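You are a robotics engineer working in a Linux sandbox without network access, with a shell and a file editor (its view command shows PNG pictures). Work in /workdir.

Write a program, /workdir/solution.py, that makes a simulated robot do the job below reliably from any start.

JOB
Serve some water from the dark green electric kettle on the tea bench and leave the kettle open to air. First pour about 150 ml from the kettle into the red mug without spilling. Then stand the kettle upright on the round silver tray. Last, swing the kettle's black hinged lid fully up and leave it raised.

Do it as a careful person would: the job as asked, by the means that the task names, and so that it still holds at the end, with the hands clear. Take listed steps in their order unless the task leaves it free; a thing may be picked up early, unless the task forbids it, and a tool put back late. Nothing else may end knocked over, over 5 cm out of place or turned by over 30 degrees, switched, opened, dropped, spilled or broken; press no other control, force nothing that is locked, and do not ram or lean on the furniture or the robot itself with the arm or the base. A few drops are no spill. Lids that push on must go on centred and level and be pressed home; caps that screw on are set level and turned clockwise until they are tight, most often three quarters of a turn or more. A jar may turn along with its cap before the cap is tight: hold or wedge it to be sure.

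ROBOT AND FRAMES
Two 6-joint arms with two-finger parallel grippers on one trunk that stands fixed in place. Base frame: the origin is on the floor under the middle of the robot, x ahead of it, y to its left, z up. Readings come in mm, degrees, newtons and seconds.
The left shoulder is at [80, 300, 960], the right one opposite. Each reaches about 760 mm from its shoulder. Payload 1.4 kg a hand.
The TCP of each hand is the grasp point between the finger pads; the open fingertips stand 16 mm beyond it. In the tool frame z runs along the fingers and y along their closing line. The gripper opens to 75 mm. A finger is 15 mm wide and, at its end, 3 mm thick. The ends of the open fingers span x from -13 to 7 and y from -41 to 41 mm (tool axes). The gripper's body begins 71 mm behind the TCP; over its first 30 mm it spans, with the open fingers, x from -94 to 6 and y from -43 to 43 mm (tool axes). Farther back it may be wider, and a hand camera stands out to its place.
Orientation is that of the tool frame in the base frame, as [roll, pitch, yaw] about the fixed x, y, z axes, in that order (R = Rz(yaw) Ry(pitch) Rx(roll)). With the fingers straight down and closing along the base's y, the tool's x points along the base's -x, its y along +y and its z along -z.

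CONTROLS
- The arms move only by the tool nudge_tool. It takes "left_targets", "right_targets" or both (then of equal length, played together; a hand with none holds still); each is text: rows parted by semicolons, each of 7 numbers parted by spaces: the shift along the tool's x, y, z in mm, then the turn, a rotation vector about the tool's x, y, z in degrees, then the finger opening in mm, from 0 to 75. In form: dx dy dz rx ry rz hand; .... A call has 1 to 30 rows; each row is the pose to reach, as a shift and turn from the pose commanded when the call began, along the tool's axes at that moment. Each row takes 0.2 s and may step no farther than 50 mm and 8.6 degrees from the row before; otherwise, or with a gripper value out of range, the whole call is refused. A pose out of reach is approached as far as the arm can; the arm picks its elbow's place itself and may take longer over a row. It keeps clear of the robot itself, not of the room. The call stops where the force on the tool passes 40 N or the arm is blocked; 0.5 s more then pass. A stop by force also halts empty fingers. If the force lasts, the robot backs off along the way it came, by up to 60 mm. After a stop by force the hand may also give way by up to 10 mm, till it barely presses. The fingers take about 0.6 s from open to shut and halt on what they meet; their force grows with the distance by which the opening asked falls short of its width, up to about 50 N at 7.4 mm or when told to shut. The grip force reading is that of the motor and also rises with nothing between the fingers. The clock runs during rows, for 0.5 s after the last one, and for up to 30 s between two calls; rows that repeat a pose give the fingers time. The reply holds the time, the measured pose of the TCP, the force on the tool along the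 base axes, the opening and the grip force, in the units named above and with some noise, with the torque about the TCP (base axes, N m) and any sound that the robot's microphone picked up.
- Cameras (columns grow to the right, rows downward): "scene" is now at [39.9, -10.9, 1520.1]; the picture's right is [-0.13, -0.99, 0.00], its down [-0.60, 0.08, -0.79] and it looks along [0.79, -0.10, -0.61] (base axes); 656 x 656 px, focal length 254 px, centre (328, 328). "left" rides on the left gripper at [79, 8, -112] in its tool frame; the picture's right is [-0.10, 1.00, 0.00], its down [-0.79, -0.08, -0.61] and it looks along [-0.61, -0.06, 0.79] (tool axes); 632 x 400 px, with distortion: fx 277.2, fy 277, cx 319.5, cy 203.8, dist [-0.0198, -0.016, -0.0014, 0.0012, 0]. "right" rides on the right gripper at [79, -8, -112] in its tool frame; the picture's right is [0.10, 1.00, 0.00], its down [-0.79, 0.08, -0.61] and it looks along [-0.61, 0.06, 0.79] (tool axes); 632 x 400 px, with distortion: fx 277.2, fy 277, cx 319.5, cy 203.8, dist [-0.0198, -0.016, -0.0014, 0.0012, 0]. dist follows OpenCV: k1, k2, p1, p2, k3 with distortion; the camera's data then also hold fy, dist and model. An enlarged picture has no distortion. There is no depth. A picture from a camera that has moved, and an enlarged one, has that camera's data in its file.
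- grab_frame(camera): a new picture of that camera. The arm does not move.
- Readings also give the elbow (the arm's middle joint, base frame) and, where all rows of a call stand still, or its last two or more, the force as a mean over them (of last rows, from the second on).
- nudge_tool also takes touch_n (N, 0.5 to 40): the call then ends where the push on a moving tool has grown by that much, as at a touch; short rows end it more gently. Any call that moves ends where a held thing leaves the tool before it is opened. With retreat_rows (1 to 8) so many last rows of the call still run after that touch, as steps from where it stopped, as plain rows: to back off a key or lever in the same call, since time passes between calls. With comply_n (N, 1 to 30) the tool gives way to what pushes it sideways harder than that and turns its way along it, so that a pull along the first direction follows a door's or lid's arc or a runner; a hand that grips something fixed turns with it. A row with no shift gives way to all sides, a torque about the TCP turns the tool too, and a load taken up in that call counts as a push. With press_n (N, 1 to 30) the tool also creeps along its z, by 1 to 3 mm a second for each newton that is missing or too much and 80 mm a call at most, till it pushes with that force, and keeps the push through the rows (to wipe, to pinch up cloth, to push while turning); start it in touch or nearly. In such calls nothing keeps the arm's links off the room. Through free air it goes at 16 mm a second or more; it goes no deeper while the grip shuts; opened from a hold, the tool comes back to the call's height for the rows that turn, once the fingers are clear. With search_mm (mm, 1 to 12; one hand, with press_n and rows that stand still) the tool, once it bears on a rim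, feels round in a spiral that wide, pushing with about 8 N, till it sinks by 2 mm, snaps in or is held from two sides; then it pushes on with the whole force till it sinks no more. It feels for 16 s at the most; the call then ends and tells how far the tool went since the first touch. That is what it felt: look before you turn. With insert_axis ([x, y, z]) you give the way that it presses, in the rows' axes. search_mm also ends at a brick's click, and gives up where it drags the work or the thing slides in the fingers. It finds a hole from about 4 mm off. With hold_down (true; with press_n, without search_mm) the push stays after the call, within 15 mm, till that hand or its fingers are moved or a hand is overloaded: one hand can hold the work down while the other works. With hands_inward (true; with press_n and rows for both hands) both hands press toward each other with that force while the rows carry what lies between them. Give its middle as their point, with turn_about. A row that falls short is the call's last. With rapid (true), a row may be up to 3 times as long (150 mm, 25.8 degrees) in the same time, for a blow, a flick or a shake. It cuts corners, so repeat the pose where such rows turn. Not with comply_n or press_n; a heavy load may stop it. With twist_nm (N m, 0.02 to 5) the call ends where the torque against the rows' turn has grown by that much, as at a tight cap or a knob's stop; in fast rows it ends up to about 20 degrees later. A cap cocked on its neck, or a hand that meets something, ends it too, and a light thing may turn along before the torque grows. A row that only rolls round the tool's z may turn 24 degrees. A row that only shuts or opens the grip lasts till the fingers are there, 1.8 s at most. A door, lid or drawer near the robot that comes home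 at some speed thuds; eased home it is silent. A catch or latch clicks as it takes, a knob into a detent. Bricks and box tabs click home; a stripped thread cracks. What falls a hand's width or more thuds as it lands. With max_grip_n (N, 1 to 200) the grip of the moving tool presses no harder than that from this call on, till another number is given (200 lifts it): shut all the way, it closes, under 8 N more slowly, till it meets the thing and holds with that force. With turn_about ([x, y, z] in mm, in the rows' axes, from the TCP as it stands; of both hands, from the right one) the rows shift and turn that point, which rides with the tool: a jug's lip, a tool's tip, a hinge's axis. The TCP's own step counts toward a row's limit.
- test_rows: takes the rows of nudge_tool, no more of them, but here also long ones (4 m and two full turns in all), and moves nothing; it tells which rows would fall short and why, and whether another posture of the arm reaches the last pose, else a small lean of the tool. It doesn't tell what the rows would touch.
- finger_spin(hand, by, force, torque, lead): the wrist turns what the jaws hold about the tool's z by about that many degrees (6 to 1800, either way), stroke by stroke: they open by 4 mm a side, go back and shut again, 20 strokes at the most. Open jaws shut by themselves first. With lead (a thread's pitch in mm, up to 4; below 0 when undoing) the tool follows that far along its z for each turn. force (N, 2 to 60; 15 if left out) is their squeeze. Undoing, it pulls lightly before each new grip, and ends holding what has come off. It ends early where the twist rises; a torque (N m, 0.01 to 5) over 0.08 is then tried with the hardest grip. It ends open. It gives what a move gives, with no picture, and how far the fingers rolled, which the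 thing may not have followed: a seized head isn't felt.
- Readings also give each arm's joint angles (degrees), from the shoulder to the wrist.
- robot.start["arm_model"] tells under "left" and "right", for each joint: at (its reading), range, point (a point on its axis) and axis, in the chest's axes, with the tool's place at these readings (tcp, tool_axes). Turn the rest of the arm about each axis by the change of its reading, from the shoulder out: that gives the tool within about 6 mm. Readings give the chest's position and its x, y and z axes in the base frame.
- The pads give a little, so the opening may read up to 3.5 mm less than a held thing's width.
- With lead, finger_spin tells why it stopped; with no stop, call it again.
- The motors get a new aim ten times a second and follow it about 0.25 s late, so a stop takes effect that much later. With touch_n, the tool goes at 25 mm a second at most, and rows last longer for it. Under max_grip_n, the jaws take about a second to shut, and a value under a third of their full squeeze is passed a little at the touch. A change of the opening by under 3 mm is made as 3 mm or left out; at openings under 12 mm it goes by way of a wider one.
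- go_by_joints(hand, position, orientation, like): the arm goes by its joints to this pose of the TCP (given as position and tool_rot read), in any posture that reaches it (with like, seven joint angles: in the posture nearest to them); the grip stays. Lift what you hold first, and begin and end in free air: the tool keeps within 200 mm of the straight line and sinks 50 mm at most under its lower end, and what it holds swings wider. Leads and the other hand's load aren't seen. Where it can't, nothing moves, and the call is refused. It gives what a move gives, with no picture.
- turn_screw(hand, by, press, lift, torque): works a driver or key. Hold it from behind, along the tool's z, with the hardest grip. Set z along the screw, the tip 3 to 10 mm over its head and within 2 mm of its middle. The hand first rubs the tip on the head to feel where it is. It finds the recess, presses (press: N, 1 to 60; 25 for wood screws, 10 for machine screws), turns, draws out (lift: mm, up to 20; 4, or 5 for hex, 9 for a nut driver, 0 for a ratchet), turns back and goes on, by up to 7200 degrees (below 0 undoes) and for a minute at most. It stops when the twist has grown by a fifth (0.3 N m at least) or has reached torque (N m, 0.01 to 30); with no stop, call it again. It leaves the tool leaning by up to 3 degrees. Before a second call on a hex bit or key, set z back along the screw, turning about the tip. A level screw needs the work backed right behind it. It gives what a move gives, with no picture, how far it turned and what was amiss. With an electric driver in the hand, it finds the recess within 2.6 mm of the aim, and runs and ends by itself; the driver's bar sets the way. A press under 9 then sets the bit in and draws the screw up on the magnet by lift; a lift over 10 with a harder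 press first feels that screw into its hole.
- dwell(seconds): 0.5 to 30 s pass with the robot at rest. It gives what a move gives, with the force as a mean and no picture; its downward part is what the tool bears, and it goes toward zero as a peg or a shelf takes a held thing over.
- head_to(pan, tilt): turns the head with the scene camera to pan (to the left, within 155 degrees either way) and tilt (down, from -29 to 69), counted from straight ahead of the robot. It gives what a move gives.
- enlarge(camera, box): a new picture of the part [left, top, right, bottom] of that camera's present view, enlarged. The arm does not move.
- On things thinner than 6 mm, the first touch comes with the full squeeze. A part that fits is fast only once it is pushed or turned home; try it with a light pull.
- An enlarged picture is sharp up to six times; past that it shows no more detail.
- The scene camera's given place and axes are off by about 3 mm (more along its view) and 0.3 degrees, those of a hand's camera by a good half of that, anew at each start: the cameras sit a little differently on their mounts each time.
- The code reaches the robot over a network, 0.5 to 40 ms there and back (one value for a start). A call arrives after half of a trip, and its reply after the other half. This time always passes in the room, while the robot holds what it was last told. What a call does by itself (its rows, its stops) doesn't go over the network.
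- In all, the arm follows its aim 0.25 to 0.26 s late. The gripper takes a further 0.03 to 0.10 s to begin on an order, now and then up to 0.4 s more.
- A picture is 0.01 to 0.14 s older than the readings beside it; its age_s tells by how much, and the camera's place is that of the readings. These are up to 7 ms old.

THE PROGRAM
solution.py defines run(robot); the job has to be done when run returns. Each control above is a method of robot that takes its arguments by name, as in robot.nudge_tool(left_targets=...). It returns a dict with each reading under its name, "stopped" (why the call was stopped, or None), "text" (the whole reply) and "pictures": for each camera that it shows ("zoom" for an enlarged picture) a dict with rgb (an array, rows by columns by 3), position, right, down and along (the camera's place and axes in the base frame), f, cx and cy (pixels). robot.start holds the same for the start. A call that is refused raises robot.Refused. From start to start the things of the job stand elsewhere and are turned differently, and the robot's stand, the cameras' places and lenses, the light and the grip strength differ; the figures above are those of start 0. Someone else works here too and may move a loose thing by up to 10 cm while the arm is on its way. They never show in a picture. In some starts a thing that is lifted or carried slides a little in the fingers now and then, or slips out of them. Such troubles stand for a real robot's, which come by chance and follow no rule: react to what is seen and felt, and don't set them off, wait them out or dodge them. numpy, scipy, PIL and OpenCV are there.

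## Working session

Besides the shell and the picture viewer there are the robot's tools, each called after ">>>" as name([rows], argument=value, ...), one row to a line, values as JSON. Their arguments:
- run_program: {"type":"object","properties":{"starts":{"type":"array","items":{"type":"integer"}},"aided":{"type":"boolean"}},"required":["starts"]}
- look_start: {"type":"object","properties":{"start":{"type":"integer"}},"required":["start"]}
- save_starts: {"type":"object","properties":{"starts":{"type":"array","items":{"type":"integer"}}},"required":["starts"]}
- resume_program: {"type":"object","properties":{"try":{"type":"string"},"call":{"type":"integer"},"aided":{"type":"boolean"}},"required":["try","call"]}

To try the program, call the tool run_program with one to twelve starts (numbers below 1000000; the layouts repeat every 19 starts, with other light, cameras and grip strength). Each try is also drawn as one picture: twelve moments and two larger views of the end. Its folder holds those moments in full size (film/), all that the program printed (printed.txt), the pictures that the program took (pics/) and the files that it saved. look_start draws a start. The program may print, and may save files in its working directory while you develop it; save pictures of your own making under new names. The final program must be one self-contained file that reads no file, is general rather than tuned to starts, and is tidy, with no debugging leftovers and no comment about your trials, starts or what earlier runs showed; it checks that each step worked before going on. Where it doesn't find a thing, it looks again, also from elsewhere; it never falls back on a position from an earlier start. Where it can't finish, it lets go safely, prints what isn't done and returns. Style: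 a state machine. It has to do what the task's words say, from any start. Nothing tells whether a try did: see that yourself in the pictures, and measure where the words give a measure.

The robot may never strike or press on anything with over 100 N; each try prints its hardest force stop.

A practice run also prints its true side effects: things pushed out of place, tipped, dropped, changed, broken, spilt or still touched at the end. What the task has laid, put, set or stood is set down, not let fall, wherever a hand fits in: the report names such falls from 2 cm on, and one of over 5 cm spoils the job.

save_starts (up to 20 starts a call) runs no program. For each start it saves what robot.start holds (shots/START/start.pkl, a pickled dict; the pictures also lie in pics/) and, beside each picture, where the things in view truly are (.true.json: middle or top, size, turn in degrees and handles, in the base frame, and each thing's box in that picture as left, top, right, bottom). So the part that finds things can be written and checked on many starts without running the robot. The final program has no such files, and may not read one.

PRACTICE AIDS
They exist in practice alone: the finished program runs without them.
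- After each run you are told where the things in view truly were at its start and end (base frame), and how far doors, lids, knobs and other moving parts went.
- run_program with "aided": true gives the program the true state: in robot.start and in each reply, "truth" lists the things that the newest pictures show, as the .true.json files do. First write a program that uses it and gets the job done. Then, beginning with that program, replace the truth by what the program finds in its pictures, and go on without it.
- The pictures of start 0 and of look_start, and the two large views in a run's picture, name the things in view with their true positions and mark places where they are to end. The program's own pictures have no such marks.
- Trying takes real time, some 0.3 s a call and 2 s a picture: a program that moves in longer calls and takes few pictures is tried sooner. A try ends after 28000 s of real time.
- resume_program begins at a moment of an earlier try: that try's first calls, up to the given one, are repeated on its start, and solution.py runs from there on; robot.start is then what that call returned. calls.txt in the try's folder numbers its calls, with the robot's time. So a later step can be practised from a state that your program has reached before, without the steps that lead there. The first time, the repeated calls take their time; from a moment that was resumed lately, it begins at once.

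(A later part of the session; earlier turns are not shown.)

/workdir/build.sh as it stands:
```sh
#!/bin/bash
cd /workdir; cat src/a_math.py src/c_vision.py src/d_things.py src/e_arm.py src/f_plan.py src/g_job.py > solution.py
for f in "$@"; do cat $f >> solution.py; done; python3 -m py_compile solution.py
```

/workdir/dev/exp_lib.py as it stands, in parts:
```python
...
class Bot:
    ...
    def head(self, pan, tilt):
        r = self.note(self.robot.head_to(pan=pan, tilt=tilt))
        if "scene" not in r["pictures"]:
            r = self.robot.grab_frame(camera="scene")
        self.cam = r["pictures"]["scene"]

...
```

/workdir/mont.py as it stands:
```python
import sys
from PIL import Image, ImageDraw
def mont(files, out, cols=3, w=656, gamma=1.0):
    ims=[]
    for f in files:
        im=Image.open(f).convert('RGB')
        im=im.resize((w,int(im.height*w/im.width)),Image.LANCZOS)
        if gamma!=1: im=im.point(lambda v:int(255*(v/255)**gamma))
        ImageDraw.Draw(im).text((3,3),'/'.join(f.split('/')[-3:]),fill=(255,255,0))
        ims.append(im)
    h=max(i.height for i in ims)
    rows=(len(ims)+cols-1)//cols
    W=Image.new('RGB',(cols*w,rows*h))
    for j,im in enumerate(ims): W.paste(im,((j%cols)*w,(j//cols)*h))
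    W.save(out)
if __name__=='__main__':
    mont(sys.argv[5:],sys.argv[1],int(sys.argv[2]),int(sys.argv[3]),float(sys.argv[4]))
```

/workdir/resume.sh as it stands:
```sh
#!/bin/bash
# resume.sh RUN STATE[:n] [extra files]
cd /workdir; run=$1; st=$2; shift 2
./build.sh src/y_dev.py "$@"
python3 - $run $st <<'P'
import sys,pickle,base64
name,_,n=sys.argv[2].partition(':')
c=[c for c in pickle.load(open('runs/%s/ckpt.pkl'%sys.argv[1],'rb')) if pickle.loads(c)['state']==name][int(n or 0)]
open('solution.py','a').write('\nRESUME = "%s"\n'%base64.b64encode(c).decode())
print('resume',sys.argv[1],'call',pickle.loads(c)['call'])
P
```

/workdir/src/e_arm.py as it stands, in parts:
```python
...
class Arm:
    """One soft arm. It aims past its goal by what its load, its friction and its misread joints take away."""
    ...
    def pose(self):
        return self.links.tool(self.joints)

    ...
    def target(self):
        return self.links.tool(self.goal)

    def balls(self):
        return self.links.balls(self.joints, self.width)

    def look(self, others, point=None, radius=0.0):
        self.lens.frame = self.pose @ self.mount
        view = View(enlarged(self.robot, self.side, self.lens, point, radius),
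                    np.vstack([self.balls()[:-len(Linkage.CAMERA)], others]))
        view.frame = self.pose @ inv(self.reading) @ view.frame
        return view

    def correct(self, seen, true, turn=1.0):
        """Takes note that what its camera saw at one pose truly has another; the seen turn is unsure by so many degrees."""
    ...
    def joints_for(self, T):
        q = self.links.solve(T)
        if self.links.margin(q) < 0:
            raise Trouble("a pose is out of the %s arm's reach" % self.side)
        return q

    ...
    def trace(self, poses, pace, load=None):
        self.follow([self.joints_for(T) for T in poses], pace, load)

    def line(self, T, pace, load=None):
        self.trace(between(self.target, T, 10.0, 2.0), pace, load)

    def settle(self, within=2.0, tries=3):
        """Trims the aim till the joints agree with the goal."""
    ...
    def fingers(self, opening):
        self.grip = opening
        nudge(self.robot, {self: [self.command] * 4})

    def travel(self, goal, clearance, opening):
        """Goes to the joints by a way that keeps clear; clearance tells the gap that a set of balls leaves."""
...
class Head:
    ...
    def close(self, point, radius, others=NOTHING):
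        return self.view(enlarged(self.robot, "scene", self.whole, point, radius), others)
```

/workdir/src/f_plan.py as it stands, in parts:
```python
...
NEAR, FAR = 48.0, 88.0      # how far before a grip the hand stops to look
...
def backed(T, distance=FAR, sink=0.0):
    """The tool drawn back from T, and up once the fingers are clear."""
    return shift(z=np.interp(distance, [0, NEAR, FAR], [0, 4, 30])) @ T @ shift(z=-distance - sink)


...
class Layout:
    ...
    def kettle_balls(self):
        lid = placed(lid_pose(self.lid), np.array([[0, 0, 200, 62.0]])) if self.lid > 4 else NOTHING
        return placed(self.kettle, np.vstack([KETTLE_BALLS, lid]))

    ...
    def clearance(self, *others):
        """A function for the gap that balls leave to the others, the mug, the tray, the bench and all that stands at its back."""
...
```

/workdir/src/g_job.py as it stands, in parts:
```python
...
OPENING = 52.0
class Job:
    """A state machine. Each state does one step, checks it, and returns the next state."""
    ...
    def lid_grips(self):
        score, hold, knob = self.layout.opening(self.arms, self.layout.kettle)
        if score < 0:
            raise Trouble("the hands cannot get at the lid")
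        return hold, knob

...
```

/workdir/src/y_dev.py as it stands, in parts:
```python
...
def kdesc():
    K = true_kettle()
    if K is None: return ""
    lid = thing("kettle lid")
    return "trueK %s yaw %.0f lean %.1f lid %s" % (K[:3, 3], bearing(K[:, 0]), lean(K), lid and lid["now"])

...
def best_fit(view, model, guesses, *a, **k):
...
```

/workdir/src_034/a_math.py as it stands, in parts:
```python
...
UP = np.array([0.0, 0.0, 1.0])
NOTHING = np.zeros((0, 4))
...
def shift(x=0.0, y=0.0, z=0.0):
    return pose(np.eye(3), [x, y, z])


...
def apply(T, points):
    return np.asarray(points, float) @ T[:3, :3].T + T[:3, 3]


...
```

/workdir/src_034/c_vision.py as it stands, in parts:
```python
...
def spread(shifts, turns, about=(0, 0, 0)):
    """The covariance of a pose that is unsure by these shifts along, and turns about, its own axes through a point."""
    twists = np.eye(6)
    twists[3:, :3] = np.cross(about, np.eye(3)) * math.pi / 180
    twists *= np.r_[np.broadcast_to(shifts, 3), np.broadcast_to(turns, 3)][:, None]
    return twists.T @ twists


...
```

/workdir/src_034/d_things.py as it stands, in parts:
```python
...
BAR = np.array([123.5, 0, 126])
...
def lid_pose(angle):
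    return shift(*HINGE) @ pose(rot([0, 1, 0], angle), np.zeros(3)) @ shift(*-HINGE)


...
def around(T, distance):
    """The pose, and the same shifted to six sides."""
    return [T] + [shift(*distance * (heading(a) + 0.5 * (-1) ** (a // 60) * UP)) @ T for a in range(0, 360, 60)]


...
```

```bash
cd /workdir; for s in 9 12 18; do echo; echo START $s; ./lg 036_start$s "==|heard|check_load|STOP|FAIL" 130 | sed 's/trueK //' | sed -n '/== place/,$p' | head -32; done
```

```text
START 9
 430 603.0 == place [308.2 -352. 1041.8] yaw -146 lean 49.4 lid -0.0
 434 609.3 fit check_load kettle 325/367 n1 [431.3 -129.4 1071.6] moved 7/4.0 vs true [2. 1.9 -1.5] [0.2 0. 0.9]
 443 628.5 == survey [444.6 -27.3 924. ] yaw -102 lean 0.1 lid -0.0
 448 629.6 == unlatch [444.6 -27.3 924. ] yaw -102 lean 0.1 lid -0.0
 469 657.1 == recover [457.4 -22.2 927. ] yaw -106 lean 2.2 lid -0.0
 475 671.5 == survey [457.8 -22.6 923.9] yaw -102 lean 0.3 lid -0.0
 480 672.6 == unlatch [457.8 -22.6 923.9] yaw -102 lean 0.3 lid -0.0
 502 699.7 == recover [465.2 -15.5 927.9] yaw -106 lean 3.1 lid -0.0
 508 714.1 == survey [455.1 -3.2 923.9] yaw -107 lean 0.2 lid -0.0

START 12
 132 200.6 == place [395. -453.2 1013.5] yaw -158 lean 47.4 lid -0.0
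 137 207.8 fit check_load kettle 256/303 n1 [588.4 -226.4 1067.8] moved 3/1.1 vs true [5. 1.1 -5.7] [-0.3 0.8 0.4]
 145 224.4 == survey [609.9 -146.8 924.1] yaw -131 lean 0.1 lid -0.0
 150 225.4 == unlatch [609.9 -146.8 924.1] yaw -131 lean 0.1 lid -0.0
 177 263.8 STOPPED stopped in row 26 (left hand): the arm was blocked; the commanded pose is now the measured one
 177 263.8 == recover [617.8 -146.6 925.3] yaw -131 lean 1.0 lid 0.0
 186 283.1 == survey [617.7 -147.9 924. ] yaw -130 lean 0.1 lid -0.0
 191 284.1 == unlatch [617.7 -147.9 924. ] yaw -130 lean 0.1 lid -0.0
 231 357.7 == survey [627.8 -152.5 923.9] yaw -128 lean 0.2 lid 2.9
 236 358.7 == swing [627.8 -152.5 923.9] yaw -128 lean 0.2 lid 2.9
 236 358.7 == recover [627.8 -152.5 923.9] yaw -128 lean 0.2 lid 2.9
 238 361.8 == survey [627.8 -152.5 923.9] yaw -128 lean 0.2 lid 2.9
 243 362.8 == swing [627.8 -152.5 923.9] yaw -128 lean 0.2 lid 2.9
 243 362.8 == recover [627.8 -152.5 923.9] yaw -128 lean 0.2 lid 2.9
 245 365.8 == survey [627.8 -152.5 923.9] yaw -128 lean 0.2 lid 2.9
 250 366.8 == swing [627.8 -152.5 923.9] yaw -128 lean 0.2 lid 2.9
 250 366.8 == recover [627.8 -152.5 923.9] yaw -128 lean 0.2 lid 2.9
 252 369.8 == survey [627.8 -152.5 923.9] yaw -128 lean 0.2 lid 2.9
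 257 370.8 == swing [627.8 -152.5 923.9] yaw -128 lean 0.2 lid 2.9
 257 370.8 == recover [627.8 -152.5 923.9] yaw -128 lean 0.2 lid 2.9
 259 374.0 == survey [627.8 -152.5 923.9] yaw -128 lean 0.2 lid 2.9
 264 375.0 == swing [627.8 -152.5 923.9] yaw -128 lean 0.2 lid 2.9
 264 375.0 == recover [627.8 -152.5 923.9] yaw -128 lean 0.2 lid 2.9
 266 378.0 == survey [627.8 -152.5 923.9] yaw -128 lean 0.2 lid 2.9
 271 379.0 == swing [627.8 -152.5 923.9] yaw -128 lean 0.2 lid 2.9
 271 379.0 == recover [627.8 -152.5 923.9] yaw -128 lean 0.2 lid 2.9
 273 382.0 == survey [627.8 -152.5 923.9] yaw -128 lean 0.2 lid 2.9

START 18
 148 229.8 == place [351.1 -406.7 1038.9] yaw -150 lean 47.4 lid -0.0
 153 236.2 fit check_load kettle 274/309 n1 [554.9 -166.3 1073.8] moved 3/1.0 vs true [2.8 5.2 -6.5] [0.1 0.9 0.4]
 161 254.0 == survey [597.6 -21. 923.9] yaw -116 lean 0.2 lid -0.0
 166 255.0 == unlatch [597.6 -21. 923.9] yaw -116 lean 0.2 lid -0.0
 204 328.3 == survey [608. -20.9 924. ] yaw -116 lean 0.2 lid 2.9
 209 329.4 == swing [608. -20.9 924. ] yaw -116 lean 0.2 lid 2.9
 230 365.7 == survey [602. -16.4 924.2] yaw -115 lean 0.3 lid 2.9
 235 366.7 == swing [602. -16.4 924.2] yaw -115 lean 0.3 lid 2.9
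 255 402.4 == survey [601.3 -12.3 924. ] yaw -113 lean 0.0 lid 2.9
 260 403.4 == swing [601.3 -12.3 924. ] yaw -113 lean 0.0 lid 2.9
 279 438.3 == survey [600.3 -8.3 923.9] yaw -108 lean 0.2 lid 2.9
 284 439.3 == swing [600.3 -8.3 923.9] yaw -108 lean 0.2 lid 2.9
 304 475.9 == survey [602.1 -2.1 923.5] yaw -101 lean 0.4 lid 2.9
 309 476.9 == swing [602.1 -2.1 923.5] yaw -101 lean 0.4 lid 2.9
 327 510.7 == survey [599.5 -0.2 923.7] yaw -97 lean 0.4 lid 82.0
```

```bash
cd /workdir; f() { sed -E 's/ +/ /g; s/\[ /[/g; s/load \[[^]]*\]//; s/trueK //' | cut -c1-190; }; awk '$1>=243 && $1<=264' runs/036_start4/log.txt | f; echo; awk '$1>=202 && $1<=224' runs/035_start0/log.txt | tail -10 | f
```

```text
 243 367.6 fit find_tray tray 100/100 n1 [547.3 -61.9 922.5] moved 3/0.4 
 243 367.6 == swing [545.5 -61.8 923.7] yaw -119 lean 0.3 lid 2.9
 244 373.8 mv left pos [477.7 -3.2 1186. ] err [-0.9 2.7 -1.7] dq [0.2 -0.5 0.6 0.1 -0.1 -0.4] lag 3 w 51.8  
 245 374.5 mv left pos [477.5 -3.5 1186. ] err [-1.1 2.4 -1.7] dq [0.2 -0.5 0.6 0.1 -0.2 -0.4] lag 3 w 51.8  
 246 375.2 mv left pos [478.6 -6.7 1189.5] err [0. -0.9 1.9] dq [-0.1 0.1 -0.5 0.2 -0. -0. ] lag 1 w 51.8  
 247 375.9 mv left pos [478.6 -6.7 1189.5] err [0. -0.9 1.9] dq [-0.1 0.1 -0.5 0.2 -0. -0. ] lag 2 w 51.8  
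 248 376.6 mv left pos [478.6 -6.7 1189.5] err [0. -0.9 1.9] dq [-0.1 0.1 -0.5 0.2 -0. -0. ] lag 4 w 51.8  
 249 376.6 fit grasp kettle 176/227 n7 [538.1 -77.5 910.6] moved 24/6.0 vs true [-3.6 -8. -4.8] [-3.1 -4.1 -3.3]
 249 376.6 correct left bias [-1.2 2.6 -3.3 -4.6 -0.4 0.4]
 250 379.2 mv left pos [511.5 -24.3 1154.5] err [-1.8 0.7 -1.6] dq [-0.2 -0.4 0.8 -0.4 0.4 0.7] lag 3 w 51.8  
 251 379.9 mv left pos [512.1 -25.6 1158.6] err [-1.2 -0.5 2.5] dq [-0.2 -0.2 -0.1 -0. 0.3 0.3] lag 4 w 51.8  
 252 380.6 mv left pos [512.9 -24.9 1158.5] err [-0.4 0.2 2.4] dq [-0. -0.2 0. -0.2 0.1 -0.1] lag 6 w 51.8  
 253 381.5 mv left pos [513.5 -24.7 1157.1] err [0.2 0.4 1. ] dq [0.2 -0.1 0. -0.1 -0.4 -0.1] lag 6 w 51.8  
 254 381.5 fit grasp kettle 144/193 n7 [533.2 -52.8 932.8] moved 17/2.0 vs true [-8.6 9.2 11.5] [-1. -1.2 0.7]
 254 381.5 correct left bias [-1.1 0.6 -3.5 -1.9 0.3 -1. ]
 255 383.5 mv left pos [555.2 -48.8 1144.4] err [0.3 -0.7 -1. ] dq [0.1 0. 0.5 -0.8 -0.5 0.3] lag 5 w 51.8  [546.3 -61.4 923.9] yaw -119 lean 0.1 lid 2.9
 256 385.0 fingers 0.0 left pos [556.2 -46.4 1144.5] err [1.3 1.7 -0.9] dq [0.3 0. 0.2 -0.2 -0.3 -0. ] lag 4 w 20.3  [546.4 -61. 924. ] yaw -119 lean 0.1 lid 3.1
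 257 385.8 mv left pos [556.2 -46.4 1145. ] err [-0. 0. 0.4] dq [0. 0. -0.1 0.1 0. 0. ] lag 0 w 20.3  [546.4 -61. 924. ] yaw -119 lean 0.1 lid 3.1
 258 388.3 mv left pos [547.5 -62.3 1173.4] err [-0.7 -1.4 0.3] dq [0.1 -0.3 0.7 -0.9 -0.9 -1.1] lag 1 w 20.3  [546.3 -61.8 924.1] yaw -120 lean 0.2 lid 26.8
 259 392.6 mv left pos [506.7 -130.8 1200. ] err [-2.9 -1. 6. ] dq [-0.2 -0.5 -0.8 0.8 -0.5 -4.3] lag 6 w 20.2  [545. -63.2 928.1] yaw -121 lean 3.4 lid 82.0
 260 393.6 mv left pos [505.9 -131.3 1200.5] err [-0.7 -0.5 0.5] dq [-0.1 0. -0.1 0. 0.1 -0.4] lag 1 w 20.2  [544.9 -62.3 927.9] yaw -121 lean 3.3 lid 82.0
 261 395.1 fingers 46.0 left pos [506.7 -130.2 1200.2] err [0.1 0.6 0.1] dq [0. 0. -0.1 0.1 0.2 -0.4] lag 0 w 46.1  [546.3 -60.9 924.1] yaw -120 lean 0.1 lid 2.9
 262 397.6 mv left pos [427.7 -100.5 1226. ] err [2.6 -2.5 -2.9] dq [0.2 0.7 -0.3 -0.5 -0.3 -0. ] lag 5 w 46.1  
 263 400.1 mv left pos [465.6 112.1 1335.4] err [2.9 -5.7 -7. ] dq [-0.2 0.4 0.6 0.1 -0.6 0.2] lag 10 w 46.1  
 264 404.0 mv left pos [230.6 502.4 1132. ] err [1.1 0.5 4. ] dq [-0.5 -0.1 0. -0.9 0.6 0.2] lag 4 w 46.1  
 264 404.0 == survey [545.8 -61.1 924. ] yaw -120 lean 0.0 lid 2.9

 216 322.3 fingers 0.0 left pos [547.6 -148.2 1149.1] err [0.8 0.7 1.1] dq [0.2 0. -0.3 0.3 -0.4 -0.1] lag 7 w 22.6  [535.5 -158.7 923.8] yaw -126 lean 0.2 lid 2.8
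 217 323.0 mv left pos [547.2 -148.1 1149.8] err [-0.4 0.1 0.7] dq [0. -0.1 0. 0.1 -0.1 0.1] lag 1 w 22.6  [535.5 -158.7 923.8] yaw -126 lean 0.2 lid 2.8
 218 325.5 mv left pos [536.4 -161.3 1176.5] err [-1.4 0.4 -1.1] dq [0.1 -0.5 0.6 0.3 -0.6 -1.1] lag 2 w 22.6  [535.3 -157.7 924.2] yaw -127 lean 0.2 lid 26.7
 219 330.1 mv left pos [493.7 -219.8 1202.7] err [2.5 6.1 4.5] dq [0.5 -0.8 0.2 0.5 -0.1 -1.9] lag 8 w 22.4  [536.1 -157.6 924.8] yaw -128 lean 0.7 lid 82.0
 220 330.8 mv left pos [495.9 -217.1 1202.4] err [2.2 2.7 -0.3] dq [0.2 0. -0.1 0.2 0.4 -0.5] lag 4 w 22.4  [536.1 -157. 924.6] yaw -127 lean 0.6 lid 82.0
 221 332.3 fingers 46.0 left pos [495.7 -216.8 1204.6] err [2. 3. 1.9] dq [0.2 0. -0.4 0.3 0.4 -0.2] lag 4 w 46.3  [536.2 -157.8 924.1] yaw -128 lean 0.1 lid 82.0
 222 334.8 mv left pos [425.2 -172.4 1228.1] err [3. -3.7 -4.5] dq [0.2 1. -0.6 -0.3 -0.3 -0.2] lag 7 w 46.3  
 223 338.6 mv left pos [440.2 320.3 1330.9] err [0.2 1.7 1.7] dq [0.3 0.2 -0.5 0.3 -0.2 0.1] lag 2 w 46.3  
 224 341.7 mv left pos [228.7 504.7 1126.4] err [-0.8 2.7 -1.6] dq [0.8 0.4 0.2 -0.3 -0.7 0.6] lag 3 w 46.3  
 224 341.7 == survey [536.2 -157.8 924.1] yaw -128 lean 0.1 lid 81.9
```

```bash
cd /workdir; f() { sed -E 's/ +/ /g; s/\[ /[/g; s/load \[[^]]*\]//; s/trueK //' | cut -c1-190; }; awk '$1>=444 && $1<=469' runs/036_start9/log.txt | f; echo;  awk '$1>=174 && $1<=178' runs/036_start12/log.txt | f;  grep TUG runs/036_start{3,4,12,18}/log.txt | sed -E 's/right pos.*trueK//; s/runs.036_//; s/log.txt://; s/dq \[[^]]*\]//' | f
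```

```text
 446 629.6 fit kettle_near body 170/197 n1 [437.4 -24.5 933. ] moved 20/0.4 
 446 629.6 fit kettle_near kettle 441/520 n1 [442. -24.9 924.2] moved 10/1.5 vs true [-1.3 2.5 0.4] [-0.1 -0.1 0.5]
 447 629.6 fit find_mug mug 183/199 n1 [496.8 -242.4 928.4] moved 14/0.5 vs true [-7.7 3.3 8.4]
 448 629.6 fit find_tray tray 107/108 n1 [437.1 -19.9 919.3] moved 1/0.4 
 448 629.6 == unlatch [444.6 -27.3 924. ] yaw -102 lean 0.1 lid -0.0
 449 633.9 mv right pos [346.6 -169.4 1079.5] err [-0.4 0.2 3.4] dq [0.1 -0.2 -0.5 0.3 -0.1 -0.1] lag 3 w 51.7  
 450 634.7 mv right pos [346.5 -169.4 1078.6] err [-0.5 0.1 2.6] dq [0.1 -0.2 -0.4 0.3 -0.1 -0.1] lag 3 w 51.7  
 451 635.4 mv right pos [347.3 -169.6 1077.1] err [0.3 -0.1 1.1] dq [0. 0.1 -0.4 0.3 -0.1 -0.1] lag 3 w 51.7  
 452 635.4 fit grasp kettle 261/295 n1 [441.7 -21.8 917.5] moved 7/3.2 vs true [0.8 11.7 0.1] [0.2 -3.2 1.6]
 452 635.4 correct right bias [0.8 3.6 -4.7 5. -2.3 3. ]
 453 637.7 mv right pos [383.5 -156.1 1043.3] err [-0.6 1. 1.5] dq [0.6 -0.1 -0.1 0.1 -0.9 0.5] lag 4 w 51.7  
 454 637.7 fit grasp kettle 261/311 n1 [440.3 -27.8 925.2] moved 4/0.3 vs true [-3.2 -0.7 1.4] [0.1 -0.1 0.8]
 454 637.7 correct right bias [0.4 2.8 -4.5 5.6 -2. 2.7]
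 455 639.7 mv right pos [425. -143.1 1021.4] err [-3.6 -1. -6.3] dq [0.3 -0.3 1. 0. -0.5 0.4] lag 6 w 51.7  [445.2 -27.1 924.1] yaw -102 lean 0.1 lid -0.0
 456 640.5 mv right pos [428.8 -142.3 1028.9] err [0.2 -0.1 1.1] dq [-0. -0.1 -0.1 0. -0. 0. ] lag 3 w 51.7  [445.2 -27.1 924.1] yaw -102 lean 0.1 lid -0.0
 457 642.0 fingers 31.0 right pos [428.8 -141.4 1029.7] err [0.2 0.7 1.9] dq [0.1 -0.1 -0.1 -0.2 -0. 0.1] lag 2 w 30.7  [445.2 -27.1 924.1] yaw -102 lean 0.1 lid -0.0
 458 643.6 mv right pos [447.3 -136.2 1023.1] err [-1.7 -0.8 -0. ] dq [0.2 -0.4 0.6 -0.4 -0.4 -0.1] lag 5 w 30.8  [448.8 -26.1 924. ] yaw -100 lean 0.0 lid -0.0
 459 645.1 fingers 0.0 right pos [449.4 -135.8 1025.6] err [0.3 -0.5 2.5] dq [-0.1 -0.2 0.2 -0.6 0.3 -0.6] lag 2 w 19.5  [457.5 -21.7 927.6] yaw -106 lean 2.8 lid -0.0
 460 645.8 mv right pos [448.9 -134.4 1027.2] err [-0.4 1.4 1.5] dq [0.3 -0.1 0. -0.2 -0.1 -0.6] lag 1 w 19.5  [457.4 -22.1 927.1] yaw -106 lean 2.5 lid -0.0
 461 649.2 mv left pos [416.8 170.2 1217. ] err [-0.4 2.6 -3.9] dq [0.5 -0.3 0.6 0.4 -0.6 -0.1] lag 5 w 52.1  
 462 651.3 mv left pos [363.5 7.9 1182.1] err [1.2 2.3 -4. ] dq [0.4 -0.2 0.6 0.2 -0.4 -0.3] lag 4 w 52.1  
 463 652.1 mv left pos [363.5 7.8 1182.8] err [1.2 2.2 -3.3] dq [0.4 -0.2 0.5 0.2 -0.4 -0.3] lag 4 w 52.1  
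 464 652.8 mv left pos [362.7 5. 1184.7] err [0.4 -0.6 -1.4] dq [0. 0.2 -0.1 0.2 -0.1 -0.1] lag 4 w 52.1  
 465 652.8 fit grasp kettle 150/223 n7 [486.9 -24.5 924.1] moved 45/5.4 vs true [20.1 -4.6 -7.6] [3. 2.2 -0.8]
 465 652.8 correct left bias [8.7 2.8 -1. -9.3 -11.3 3.8]
 466 655.6 mv left pos [399.1 -2.7 1160.7] err [-2.1 -0.4 6.2] dq [-0.3 -0.3 -0.6 0.3 0.4 -0.3] lag 5 w 52.1  
 467 656.4 mv left pos [400.8 -3.6 1157.3] err [-0.4 -1.3 2.8] dq [-0.2 0.2 -0.5 0. 0.4 0. ] lag 5 w 52.1  
 468 657.1 mv left pos [401.9 -3.1 1155.1] err [0.7 -0.8 0.6] dq [0.1 0.2 -0.2 -0.1 -0.2 0.3] lag 6 w 52.1  
 469 657.1 fit grasp kettle 88/142 n7 [434.3 -46.3 932.3] moved 24/2.4 vs true [-20.4 -24.1 5.9] [4.2 -0.2 5.5]
 469 657.1 == recover [457.4 -22.2 927. ] yaw -106 lean 2.2 lid -0.0

 174 255.1 mv left pos [617.6 -129.6 1142.2] err [1. 0.8 -0.4] dq [0.1 0.2 -0.4 0.5 0.1 -0.1] lag 8 w 51.7  [617. -147. 925.] yaw -131 lean 0.9 lid -0.0
 175 256.9 fingers 0.0 left pos [616.2 -131.2 1142.6] err [-0.4 -0.8 0.1] dq [-0. 0.2 -0.5 0.6 -0.2 -0.1] lag 8 w 22.8  [616.9 -147.1 925. ] yaw -131 lean 0.8 lid 0.0
 176 257.6 mv left pos [615.9 -131.4 1143.1] err [-0.3 -0.1 0.5] dq [0. 0. -0.2 0.3 -0.1 0. ] lag 1 w 22.8  [617. -147.2 924.9] yaw -131 lean 0.8 lid 0.0
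 177 263.8 STOPPED stopped in row 26 (left hand): the arm was blocked; the commanded pose is now the measured one
 177 263.8 TUG left pos [617.7 -129.6 1143. ] err [0. 0. 0.] dq [0. 0. 0. 0. 0. 0.] lag 0 w 22.8  right pos [555.6 -251.9 1023.6] err [0. 0. 0.] dq [0. 0. 0. 0. 0. 0.] lag 0 w 20.4 load [0. 
 177 263.8 == recover [617.8 -146.6 925.3] yaw -131 lean 1.0 lid 0.0
 178 264.5 mv left pos [617.9 -129.4 1142.1] err [0.2 0.2 -0.9] dq [0. 0. 0.1 0. 0.1 0. ] lag 0 w 22.8  [617.8 -146.8 925.2] yaw -131 lean 1.0 lid 0.0
start3/ 550 768.3 TUG left pos [608.6 -15.7 1144.8] err [1.7 3. 3.2] lag 37 w 22.4  [592.9 -34.4 925.7] yaw -120 lean 1.2 lid 0.1
start3/ 551 774.0 TUG left pos [606.9 -19.9 1153.8] err [0. -1.2 12.2] lag 29 w 22.1  [590.4 -40.5 926.3] yaw -121 lean 2.0 lid 7.0
start3/ 552 779.8 TUG left pos [607.2 -20.4 1154.4] err [0.3 -1.7 12.8] lag 28 w 22.1  [589.5 -40.9 926.3] yaw -121 lean 2.3 lid 8.0
start3/ 553 785.5 TUG left pos [599.5 -33.1 1180.6] err [-7.4 -14.4 39. ] lag 25 w 20.8  [588.2 -45.1 927.6] yaw -121 lean 2.6 lid 28.3
start4/ 225 326.7 TUG left pos [558.4 -42.9 1143.9] err [1.6 2.6 2.3] lag 33 w 21.2  [549.3 -53.7 929.5] yaw -119 lean 4.5 lid 0.1
start4/ 226 332.4 TUG left pos [559. -42.9 1148.2] err [2.2 2.5 6.6] lag 28 w 21.2  [548.7 -58.2 927.4] yaw -120 lean 2.7 lid 5.7
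start4/ 227 338.2 TUG left pos [559.4 -42.9 1148.6] err [2.5 2.6 7. ] lag 28 w 21.2  [547.8 -59.8 926.4] yaw -119 lean 2.1 lid 7.1
start4/ 228 343.9 TUG left pos [552.6 -54. 1172.1] err [-4.2 -8.5 30.4] lag 19 w 20.0  [547.4 -61.9 925.4] yaw -120 lean 1.0 lid 27.6
start12/ 177 263.8 TUG left pos [617.7 -129.6 1143. ] err [0. 0. 0.] lag 0 w 22.8  [617.8 -146.6 925.3] yaw -131 lean 1.0 lid 0.0
start12/ 219 323.5 TUG left pos [629.7 -125.5 1145.8] err [2.8 3.8 3.3] lag 44 w 22.8  [628.7 -148.1 926.3] yaw -129 lean 1.8 lid 0.1
start12/ 220 329.2 TUG left pos [627.9 -128. 1156.5] err [1. 1.4 14.1] lag 34 w 22.8  [628.2 -152.5 924.8] yaw -129 lean 1.1 lid 9.4
start12/ 221 334.9 TUG left pos [626.1 -129.2 1164.8] err [-0.8 0.1 22.4] lag 26 w 22.4  [628. -152.3 925.1] yaw -129 lean 0.8 lid 16.3
start18/ 192 293.7 TUG left pos [612. 6.6 1147.8] err [1.7 2.9 1.4] lag 37 w 22.0  [605.2 -19.3 925.1] yaw -116 lean 0.9 lid 0.1
start18/ 193 299.5 TUG left pos [611.6 5.6 1147.7] err [1.3 1.9 1.2] lag 37 w 22.0  [606.2 -19.3 925.2] yaw -116 lean 1.0 lid 0.1
start18/ 194 305.4 TUG left pos [607.7 -4. 1177.5] err [-2.6 -7.7 31.1] lag 19 w 20.5  [607.4 -20.8 923.8] yaw -116 lean 0.2 lid 23.8
```

```bash
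cd /workdir; python3 mont.py /tmp/m.png 2 640 1.0 runs/036_start4/fit_249.jpg runs/036_start4/fit_254.jpg runs/036_start9/fit_465.jpg runs/036_start9/fit_469.jpg runs/036_start9/fit_452.jpg runs/036_start9/fit_454.jpg
```

```text
(no output)
```

View /tmp/m.png

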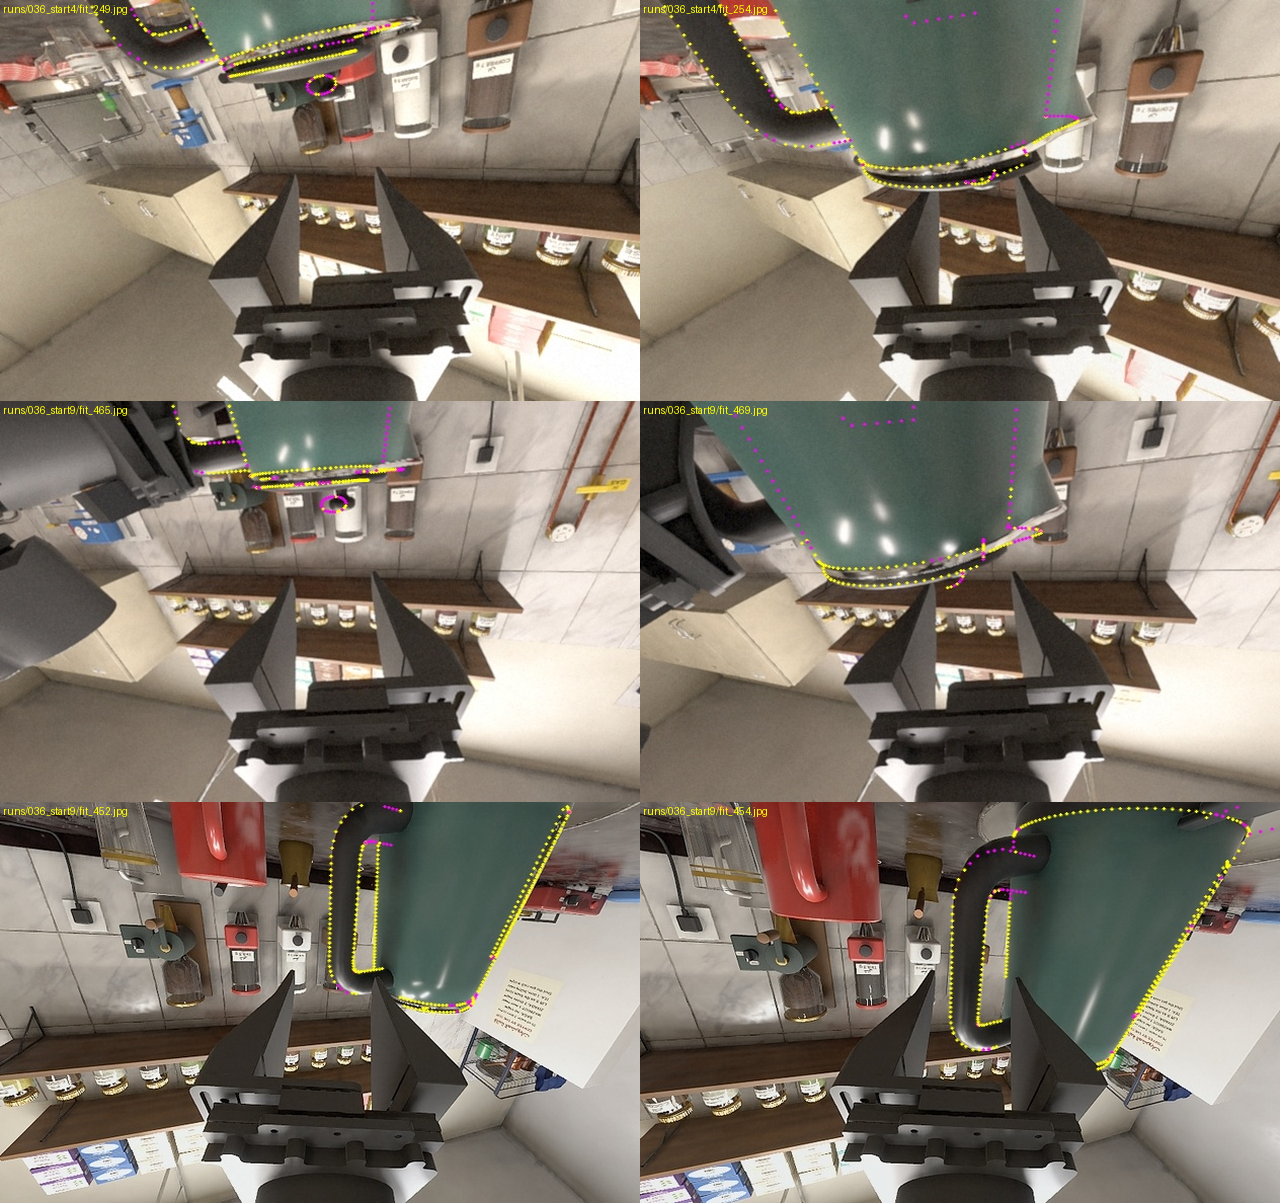

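```bash
cd /workdir; cat > dev/g4.py <<'E'

def swing(self):
    left, layout = self.left, self.layout
    knob = self.lid_grips()[1]
    K = layout.kettle
    T = K @ lid_pose(layout.lid) @ knob
    model = partial(kettle_model, lid=layout.lid)
    low = shift(z=-50) @ T @ shift(z=-125)
    left.travel(left.joints_for(low), layout.clearance(layout.kettle_balls(), self.right.balls()), OPENING)
    left.settle()
    seen = best_fit(left.look(NOTHING), model, around(K, 15), spread(15, 3, BAR))
    left.correct(seen @ knob, K @ knob)
    left.line(shift(z=5) @ T @ shift(z=-100), Arm.GENTLE)
    left.line(backed(T, NEAR), Arm.GENTLE); left.settle()
    seen = best_fit(left.look(NOTHING), model, around(K, 4), spread(4, 1.5, BAR))
    left.correct(seen @ knob, K @ knob)
    self.engaged[left] = 0
    left.line(T, Arm.GENTLE); left.settle()
    left.fingers(0.0)
    a0 = layout.lid
    for angle in (a0 + .1, 12, 40, 70, 78, 82, 86):
        left.trace([K @ lid_pose(a) @ knob for a in np.linspace(a0, angle, 16)], Arm.GENTLE); a0 = angle
        left.settle(1.5)
        v = self.head.close(apply(K, 150 * UP), 220)
        best_fit(v, partial(kettle_model, lid=min(82, angle)), around(K, 4), spread(5, 2))
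        best_fit(left.look(NOTHING), partial(kettle_model, lid=min(82, angle)), [K], spread(4, 1.5, BAR))
        print(angle, kdesc(), left.pose[:3, 3] - left.target[:3, 3], left.width)
    left.fingers(46.0); print(kdesc())
    raise SystemExit
Job.swing = swing
E
./resume.sh 036_start4 swing dev/g4.py
```

```text
resume 036_start4 call 243
```

>>> resume_program(try="036_start4", call=243, aided=true)

```text
start 4: the program ran to its end; ended at 413 s after 53 calls; force stops 0; side effects: none; picture: runs/037_start4/film.png
truly, at the start (base frame, mm): kettle middle [502.0, 183.0, 1018.0], turned 91.0 degrees; mug middle [565.0, -303.0, 969.0], turned -91.0 degrees; serving tray top [550.0, -60.0, 922.0], turned 0.0 degrees; kettle lid middle [501.0, 155.0, 1119.0], turned to -0.0 degrees (shut 0.0, open 82.0); saucer middle [670.0, 280.0, 928.0], turned -115.0 degrees; spoons drawer middle [528.0, 121.0, 764.0], slid to 0.0 (shut 0.0, open 336.0); tokens drawer middle [528.0, -330.0, 764.0], slid to 0.0 (shut 0.0, open 336.0); tea glass middle [660.0, -380.0, 966.0], turned 150.0 degrees; serving tray middle [550.0, -60.0, 930.0], turned 0.0 degrees
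truly, at the end (base frame, mm): kettle middle [531.0, -86.0, 1022.0], turned -122.0 degrees; mug middle [565.0, -303.0, 969.0], turned -91.0 degrees; serving tray top [550.0, -64.0, 922.0], turned 1.0 degrees; kettle lid middle [523.0, -99.0, 1179.0], turned to 75.5 degrees (shut 0.0, open 82.0); serving tray middle [550.0, -64.0, 930.0], turned 1.0 degrees; coffee pot middle [749.0, -139.0, 972.0], turned -80.0 degrees; tea glass middle [660.0, -380.0, 966.0], turned 150.0 degrees; coffee pot middle [748.0, -265.0, 978.0], turned -85.0 degrees; sugar plunger middle [934.0, -100.0, 1138.0], slid to -0.0 (shut 0.0, open 12.0); tea plunger middle [934.0, -260.0, 1138.0], slid to -0.0 (shut 0.0, open 12.0); steel jug middle [793.0, -406.0, 980.0], turned -160.0 degrees; tokens drawer middle [528.0, -330.0, 764.0], slid to 0.0 (shut 0.0, open 336.0)
truly, parts that move: kettle lid turns from 0 (shut) to 82 (open) degrees: -0 at the start, -0 to 82 on the way, 75.5 at the end; spoons drawer slides from 0 (shut) to 336 (open) mm: 0 at the start, 0 to 0 on the way, 0 at the end; tokens drawer slides from 0 (shut) to 336 (open) mm: 0 at the start, 0 to 0 on the way, 0 at the end; gas knob turns from 0 (shut) to 160 (open) degrees: 0 at the start, 0 to 0 on the way, 0 at the end; coffee plate dial turns from 0 (shut) to 160 (open) degrees: 0 at the start, 0 to 0 on the way, 0 at the end; mill crank turns from 0 (shut) to 360 (open) degrees: -0 at the start, -0 to -0 on the way, -0 at the end; tea plunger slides from 0 (shut) to 12 (open) mm: -0 at the start, -0 to -0 on the way, -0 at the end; sugar plunger slides from 0 (shut) to 12 (open) mm: -0 at the start, -0 to -0 on the way, -0 at the end
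2.1 trueK [547.3 -61.7 923.9] yaw -119 lean 0.1 lid 3.1 [0.8 0.3 1.7] 20.0
12 trueK [546.3 -61.7 923.9] yaw -119 lean 0.1 lid 13.3 [ 0.6 -0.9  1.6] 20.0
40 trueK [545.2 -61.  924.2] yaw -120 lean 0.2 lid 41.5 [-0.  -0.2  3. ] 20.0
70 trueK [542.8 -61.1 924. ] yaw -120 lean 0.0 lid 72.1 [-1.6  0.4  3.4] 20.0
78 trueK [543.5 -61.3 923.8] yaw -120 lean 0.3 lid 79.9 [-0.8  1.1  3.8] 20.0
82 trueK [543.6 -61.7 924.6] yaw -121 lean 0.7 lid 82.0 [-0.6  0.7  3.7] 20.0
86 trueK [545.  -61.5 927.6] yaw -121 lean 3.1 lid 82.0 [-0.6 -2.8  3.6] 20.0
trueK [546.1 -61.6 923.7] yaw -122 lean 0.3 lid 75.5
```

```bash
cd /workdir; grep "fit\|correct" runs/037_start4/log.txt | sed -E 's/ +/ /g; s/\[ /[/g' | cut -c1-150; ls runs/037_start4/fit*; f=($(ls runs/037_start4/fit*)); python3 mont.py /tmp/m.png 3 440 1.0 ${f[0]} ${f[1]} ${f[3]} ${f[5]} ${f[11]} ${f[13]} ${f[4]} ${f[10]} ${f[14]}
```

```text
 246 374.2 fit swing kettle 221/293 n7 [534. -69.7 916. ] moved 18/6.6 vs true [-4.5 4. 4.4] [-1.7 -6. -1.7]
 246 374.2 correct left bias [-1.4 -0.2 -2.2 -2.7 1.5 -2. ]
 250 379.1 fit swing kettle 145/185 n7 [543.3 -54.3 920.4] moved 5/2.3 vs true [-1.1 4.5 -5.4] [-2.1 0.9 -0.9]
 250 379.1 correct left bias [-1.2 1. -3.6 -1.7 1. -1.5]
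 258 386.5 fit swing kettle 283/331 n1 [547.6 -57.6 919.5] moved 4/2.5 vs true [3.2 2.6 -4.2] [-2.3 -0.2 -0.9]
 259 386.5 fit swing kettle 122/138 n1 [540.6 -53.1 927.2] moved 8/1.5 vs true [-6.1 10. 4.8] [1. -0.7 1. ]
 264 390.5 fit swing kettle 291/339 n1 [547.8 -57.7 920.4] moved 4/2.1 vs true [2.6 2.9 -3.7] [-1.8 -0. -0.9]
 265 390.5 fit swing kettle 117/141 n1 [540.3 -54.8 926.8] moved 7/0.8 vs true [-6.3 7.9 3.6] [0.6 -0.3 0.3]
 270 395.4 fit swing kettle 214/253 n1 [545.1 -57. 920.4] moved 3/3.1 vs true [2.9 2.7 -3.2] [-2.6 -0.3 -1. ]
 271 395.4 fit swing kettle 115/122 n1 [538.8 -51.5 928.6] moved 11/0.5 vs true [-6.6 8.8 3.7] [0.2 0.3 0.3]
 276 400.4 fit swing kettle 96/120 n7 [546.1 -58.8 924.7] moved 2/3.6 vs true [-4.7 2.6 -3.3] [1.8 1.8 -1.2]
 277 400.4 fit swing kettle 118/131 n1 [535.3 -55.6 925. ] moved 11/1.0 vs true [-4.7 6.4 3.2] [0.3 -1. 1.2]
 282 404.5 fit swing kettle 75/97 n7 [544.5 -55.7 920.2] moved 4/1.9 vs true [4.1 2.6 -4.8] [-1.7 0.4 0.2]
 283 404.5 fit swing kettle 136/142 n1 [534.4 -49. 928.7] moved 16/0.7 vs true [-5.5 9.3 4. ] [-0.8 0.4 1.3]
 288 407.6 fit swing kettle 94/123 n7 [539.6 -56.8 923.3] moved 6/2.9 vs true [-1. 4.3 -0.1] [-1.9 -0.7 -0.6]
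 289 407.6 fit swing kettle 140/143 n1 [533.2 -45.4 930.1] moved 19/1.6 vs true [-5.8 12.5 4.4] [-0.8 0.5 1.9]
 294 411.0 fit swing kettle 105/129 n2 [542.4 -58.9 927.3] moved 5/3.8 vs true [-1.2 3.7 1.2] [-0.8 -0.7 -0.6]
 295 411.0 fit swing kettle 137/145 n1 [534.2 -48.4 928.7] moved 16/2.3 vs true [-4.4 12. 3.4] [-0.7 -1.1 2.1]
runs/037_start4/fit_246.jpg
runs/037_start4/fit_250.jpg
runs/037_start4/fit_258.jpg
runs/037_start4/fit_259.jpg
runs/037_start4/fit_264.jpg
runs/037_start4/fit_265.jpg
runs/037_start4/fit_270.jpg
runs/037_start4/fit_271.jpg
runs/037_start4/fit_276.jpg
runs/037_start4/fit_277.jpg
runs/037_start4/fit_282.jpg
runs/037_start4/fit_283.jpg
runs/037_start4/fit_288.jpg
runs/037_start4/fit_289.jpg
runs/037_start4/fit_294.jpg
runs/037_start4/fit_295.jpg
```

View /tmp/m.png

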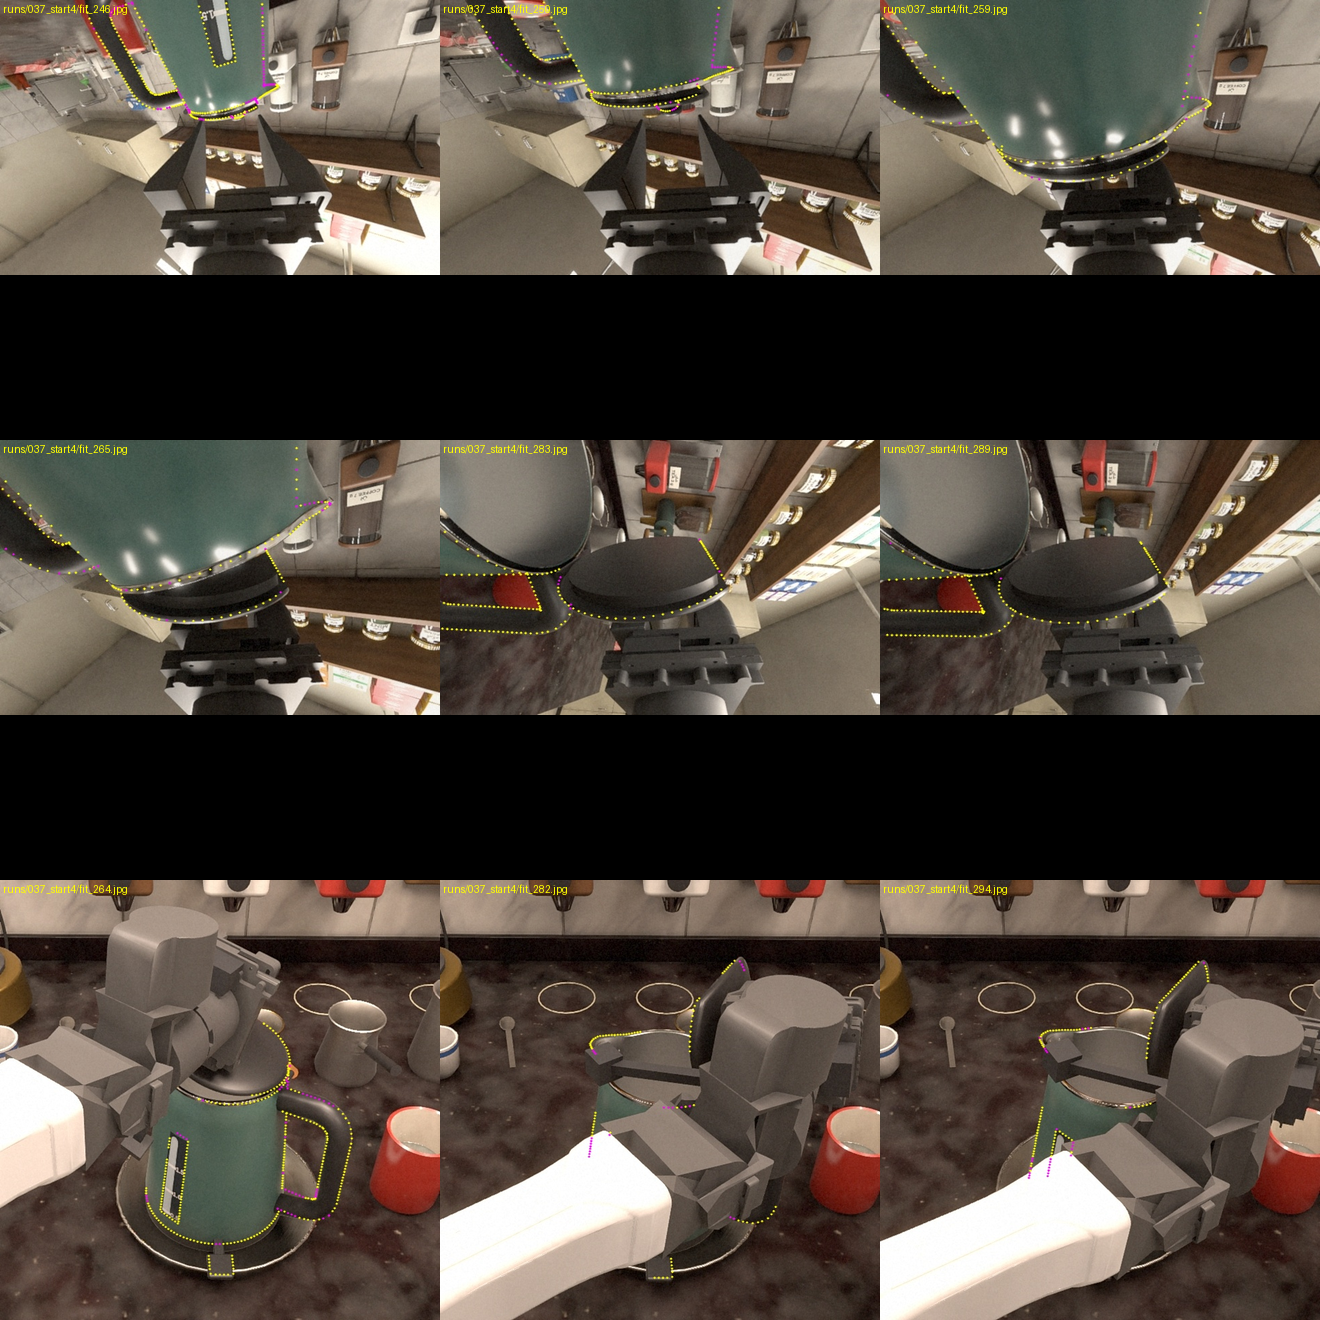

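```bash
cd /workdir; cat dev/vlib.py | head -40; python3 - <<'E'
import cv2
a=[cv2.imread('runs/037_start4/fit_%d.jpg'%i) for i in (246,250,265,277)]
print(a[0].shape)
h,w=a[0].shape[:2]
c=[cv2.resize(a[0][:h//2,w//5:w*7//10],(640,405),interpolation=cv2.INTER_CUBIC),cv2.resize(a[1][:h//2,w//4:w*3//4],(640,405),interpolation=cv2.INTER_CUBIC),cv2.resize(a[2][:h*3//4,w//10:w*85//100],(640,405),interpolation=cv2.INTER_CUBIC),cv2.resize(a[3][:h*3//4,:w*3//4],(640,405),interpolation=cv2.INTER_CUBIC)]
import numpy as np
cv2.imwrite('/tmp/m.png',np.vstack([np.hstack(c[:2]),np.hstack(c[2:])]))
E
```

```text
import pickle,sys,json,glob,os,time
for f in ('a_math','c_vision','d_things','e_arm','f_plan'):
    if os.path.exists('/workdir/src/%s.py'%f): exec(open('/workdir/src/%s.py'%f).read())
np.set_printoptions(precision=1,suppress=True,linewidth=200)
NONE=np.zeros((0,4))
def loadpic(f):
    c=json.load(open(f+'.json')); c['rgb']=cv2.imread(f+'.png')[:,:,::-1].copy()
    if 'dist' in c:
        Km=np.array([[c['f'],0,c['cx']],[0,c['fy'],c['cy']],[0,0,1]]); K2=Km.copy(); K2[1,1]=c['f']
        c['rgb']=cv2.undistort(c['rgb'],Km,np.array(c['dist'],float),None,K2)
    return c
def overlay(pic,view,items,S=1,gamma=0.7):
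    im=cv2.resize((255*(pic['rgb']/255.)**gamma).astype(np.uint8)[:,:,::-1],None,fx=S,fy=S,interpolation=cv2.INTER_CUBIC)
    for model,T,*col in items:
        off=np.linspace(-3,3,25)
        rows,peaks=view.edges(model,T,off)
        ok=(peaks@np.exp(-0.5*(off/0.6)**2))>0.15
        for (u,v),o in zip((view.project(apply(T,rows[:,:3]))+.5)*S-.5,ok):
            cv2.circle(im,(int(round(u*4)),int(round(v*4))),4,col[0] if col else (0,255,255) if o else (255,0,255),-1,cv2.LINE_AA,2)
    return im
def sheet(ims,cols,w,out='/tmp/m.png'):
    ims=[cv2.resize(i,(w,int(i.shape[0]*w/i.shape[1])),interpolation=cv2.INTER_AREA) for i in ims]
    rows=[ims[j:j+cols] for j in range(0,len(ims),cols)]
    hs=[max(i.shape[0] for i in r) for r in rows]
    W=np.zeros((sum(hs),cols*w,3),np.uint8)
    for j,r in enumerate(rows):
        for k,i in enumerate(r): W[sum(hs[:j]):sum(hs[:j])+i.shape[0],k*w:k*w+w]=i
    cv2.imwrite(out,W)
def diff(A,B):
    D=inv(A)@B
    return np.r_[D[:3,3],rotvec(D[:3,:3])]
def plot(curves,xr,yr,W=900,H=400,gx=10,gy=0.05):
    im=np.full((H,W,3),255,np.uint8)
    X=lambda x:int((x-xr[0])/(xr[1]-xr[0])*W); Y=lambda y:int(H-(y-yr[0])/(yr[1]-yr[0])*H)
    for x in np.arange(math.ceil(xr[0]/gx)*gx,xr[1],gx): cv2.line(im,(X(x),0),(X(x),H),(220,)*3); cv2.putText(im,'%g'%x,(X(x),H-4),0,.4,(0,0,0))
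    for y in np.arange(math.ceil(yr[0]/gy)*gy,yr[1],gy): cv2.line(im,(0,Y(y)),(W,Y(y)),(220,)*3); cv2.putText(im,'%.2f'%y,(0,Y(y)),0,.4,(0,0,0))
    for i,(x,y) in enumerate(curves):
        col=cv2.cvtColor(np.uint8([[[int(150*i/max(1,len(curves)-1)),255,200]]]),cv2.COLOR_HSV2BGR)[0,0].tolist()
        cv2.polylines(im,[np.array([[X(a),Y(b)] for a,b in zip(x,y)],np.int32)],False,col,1,cv2.LINE_AA)
    return im
(396, 632, 3)
```

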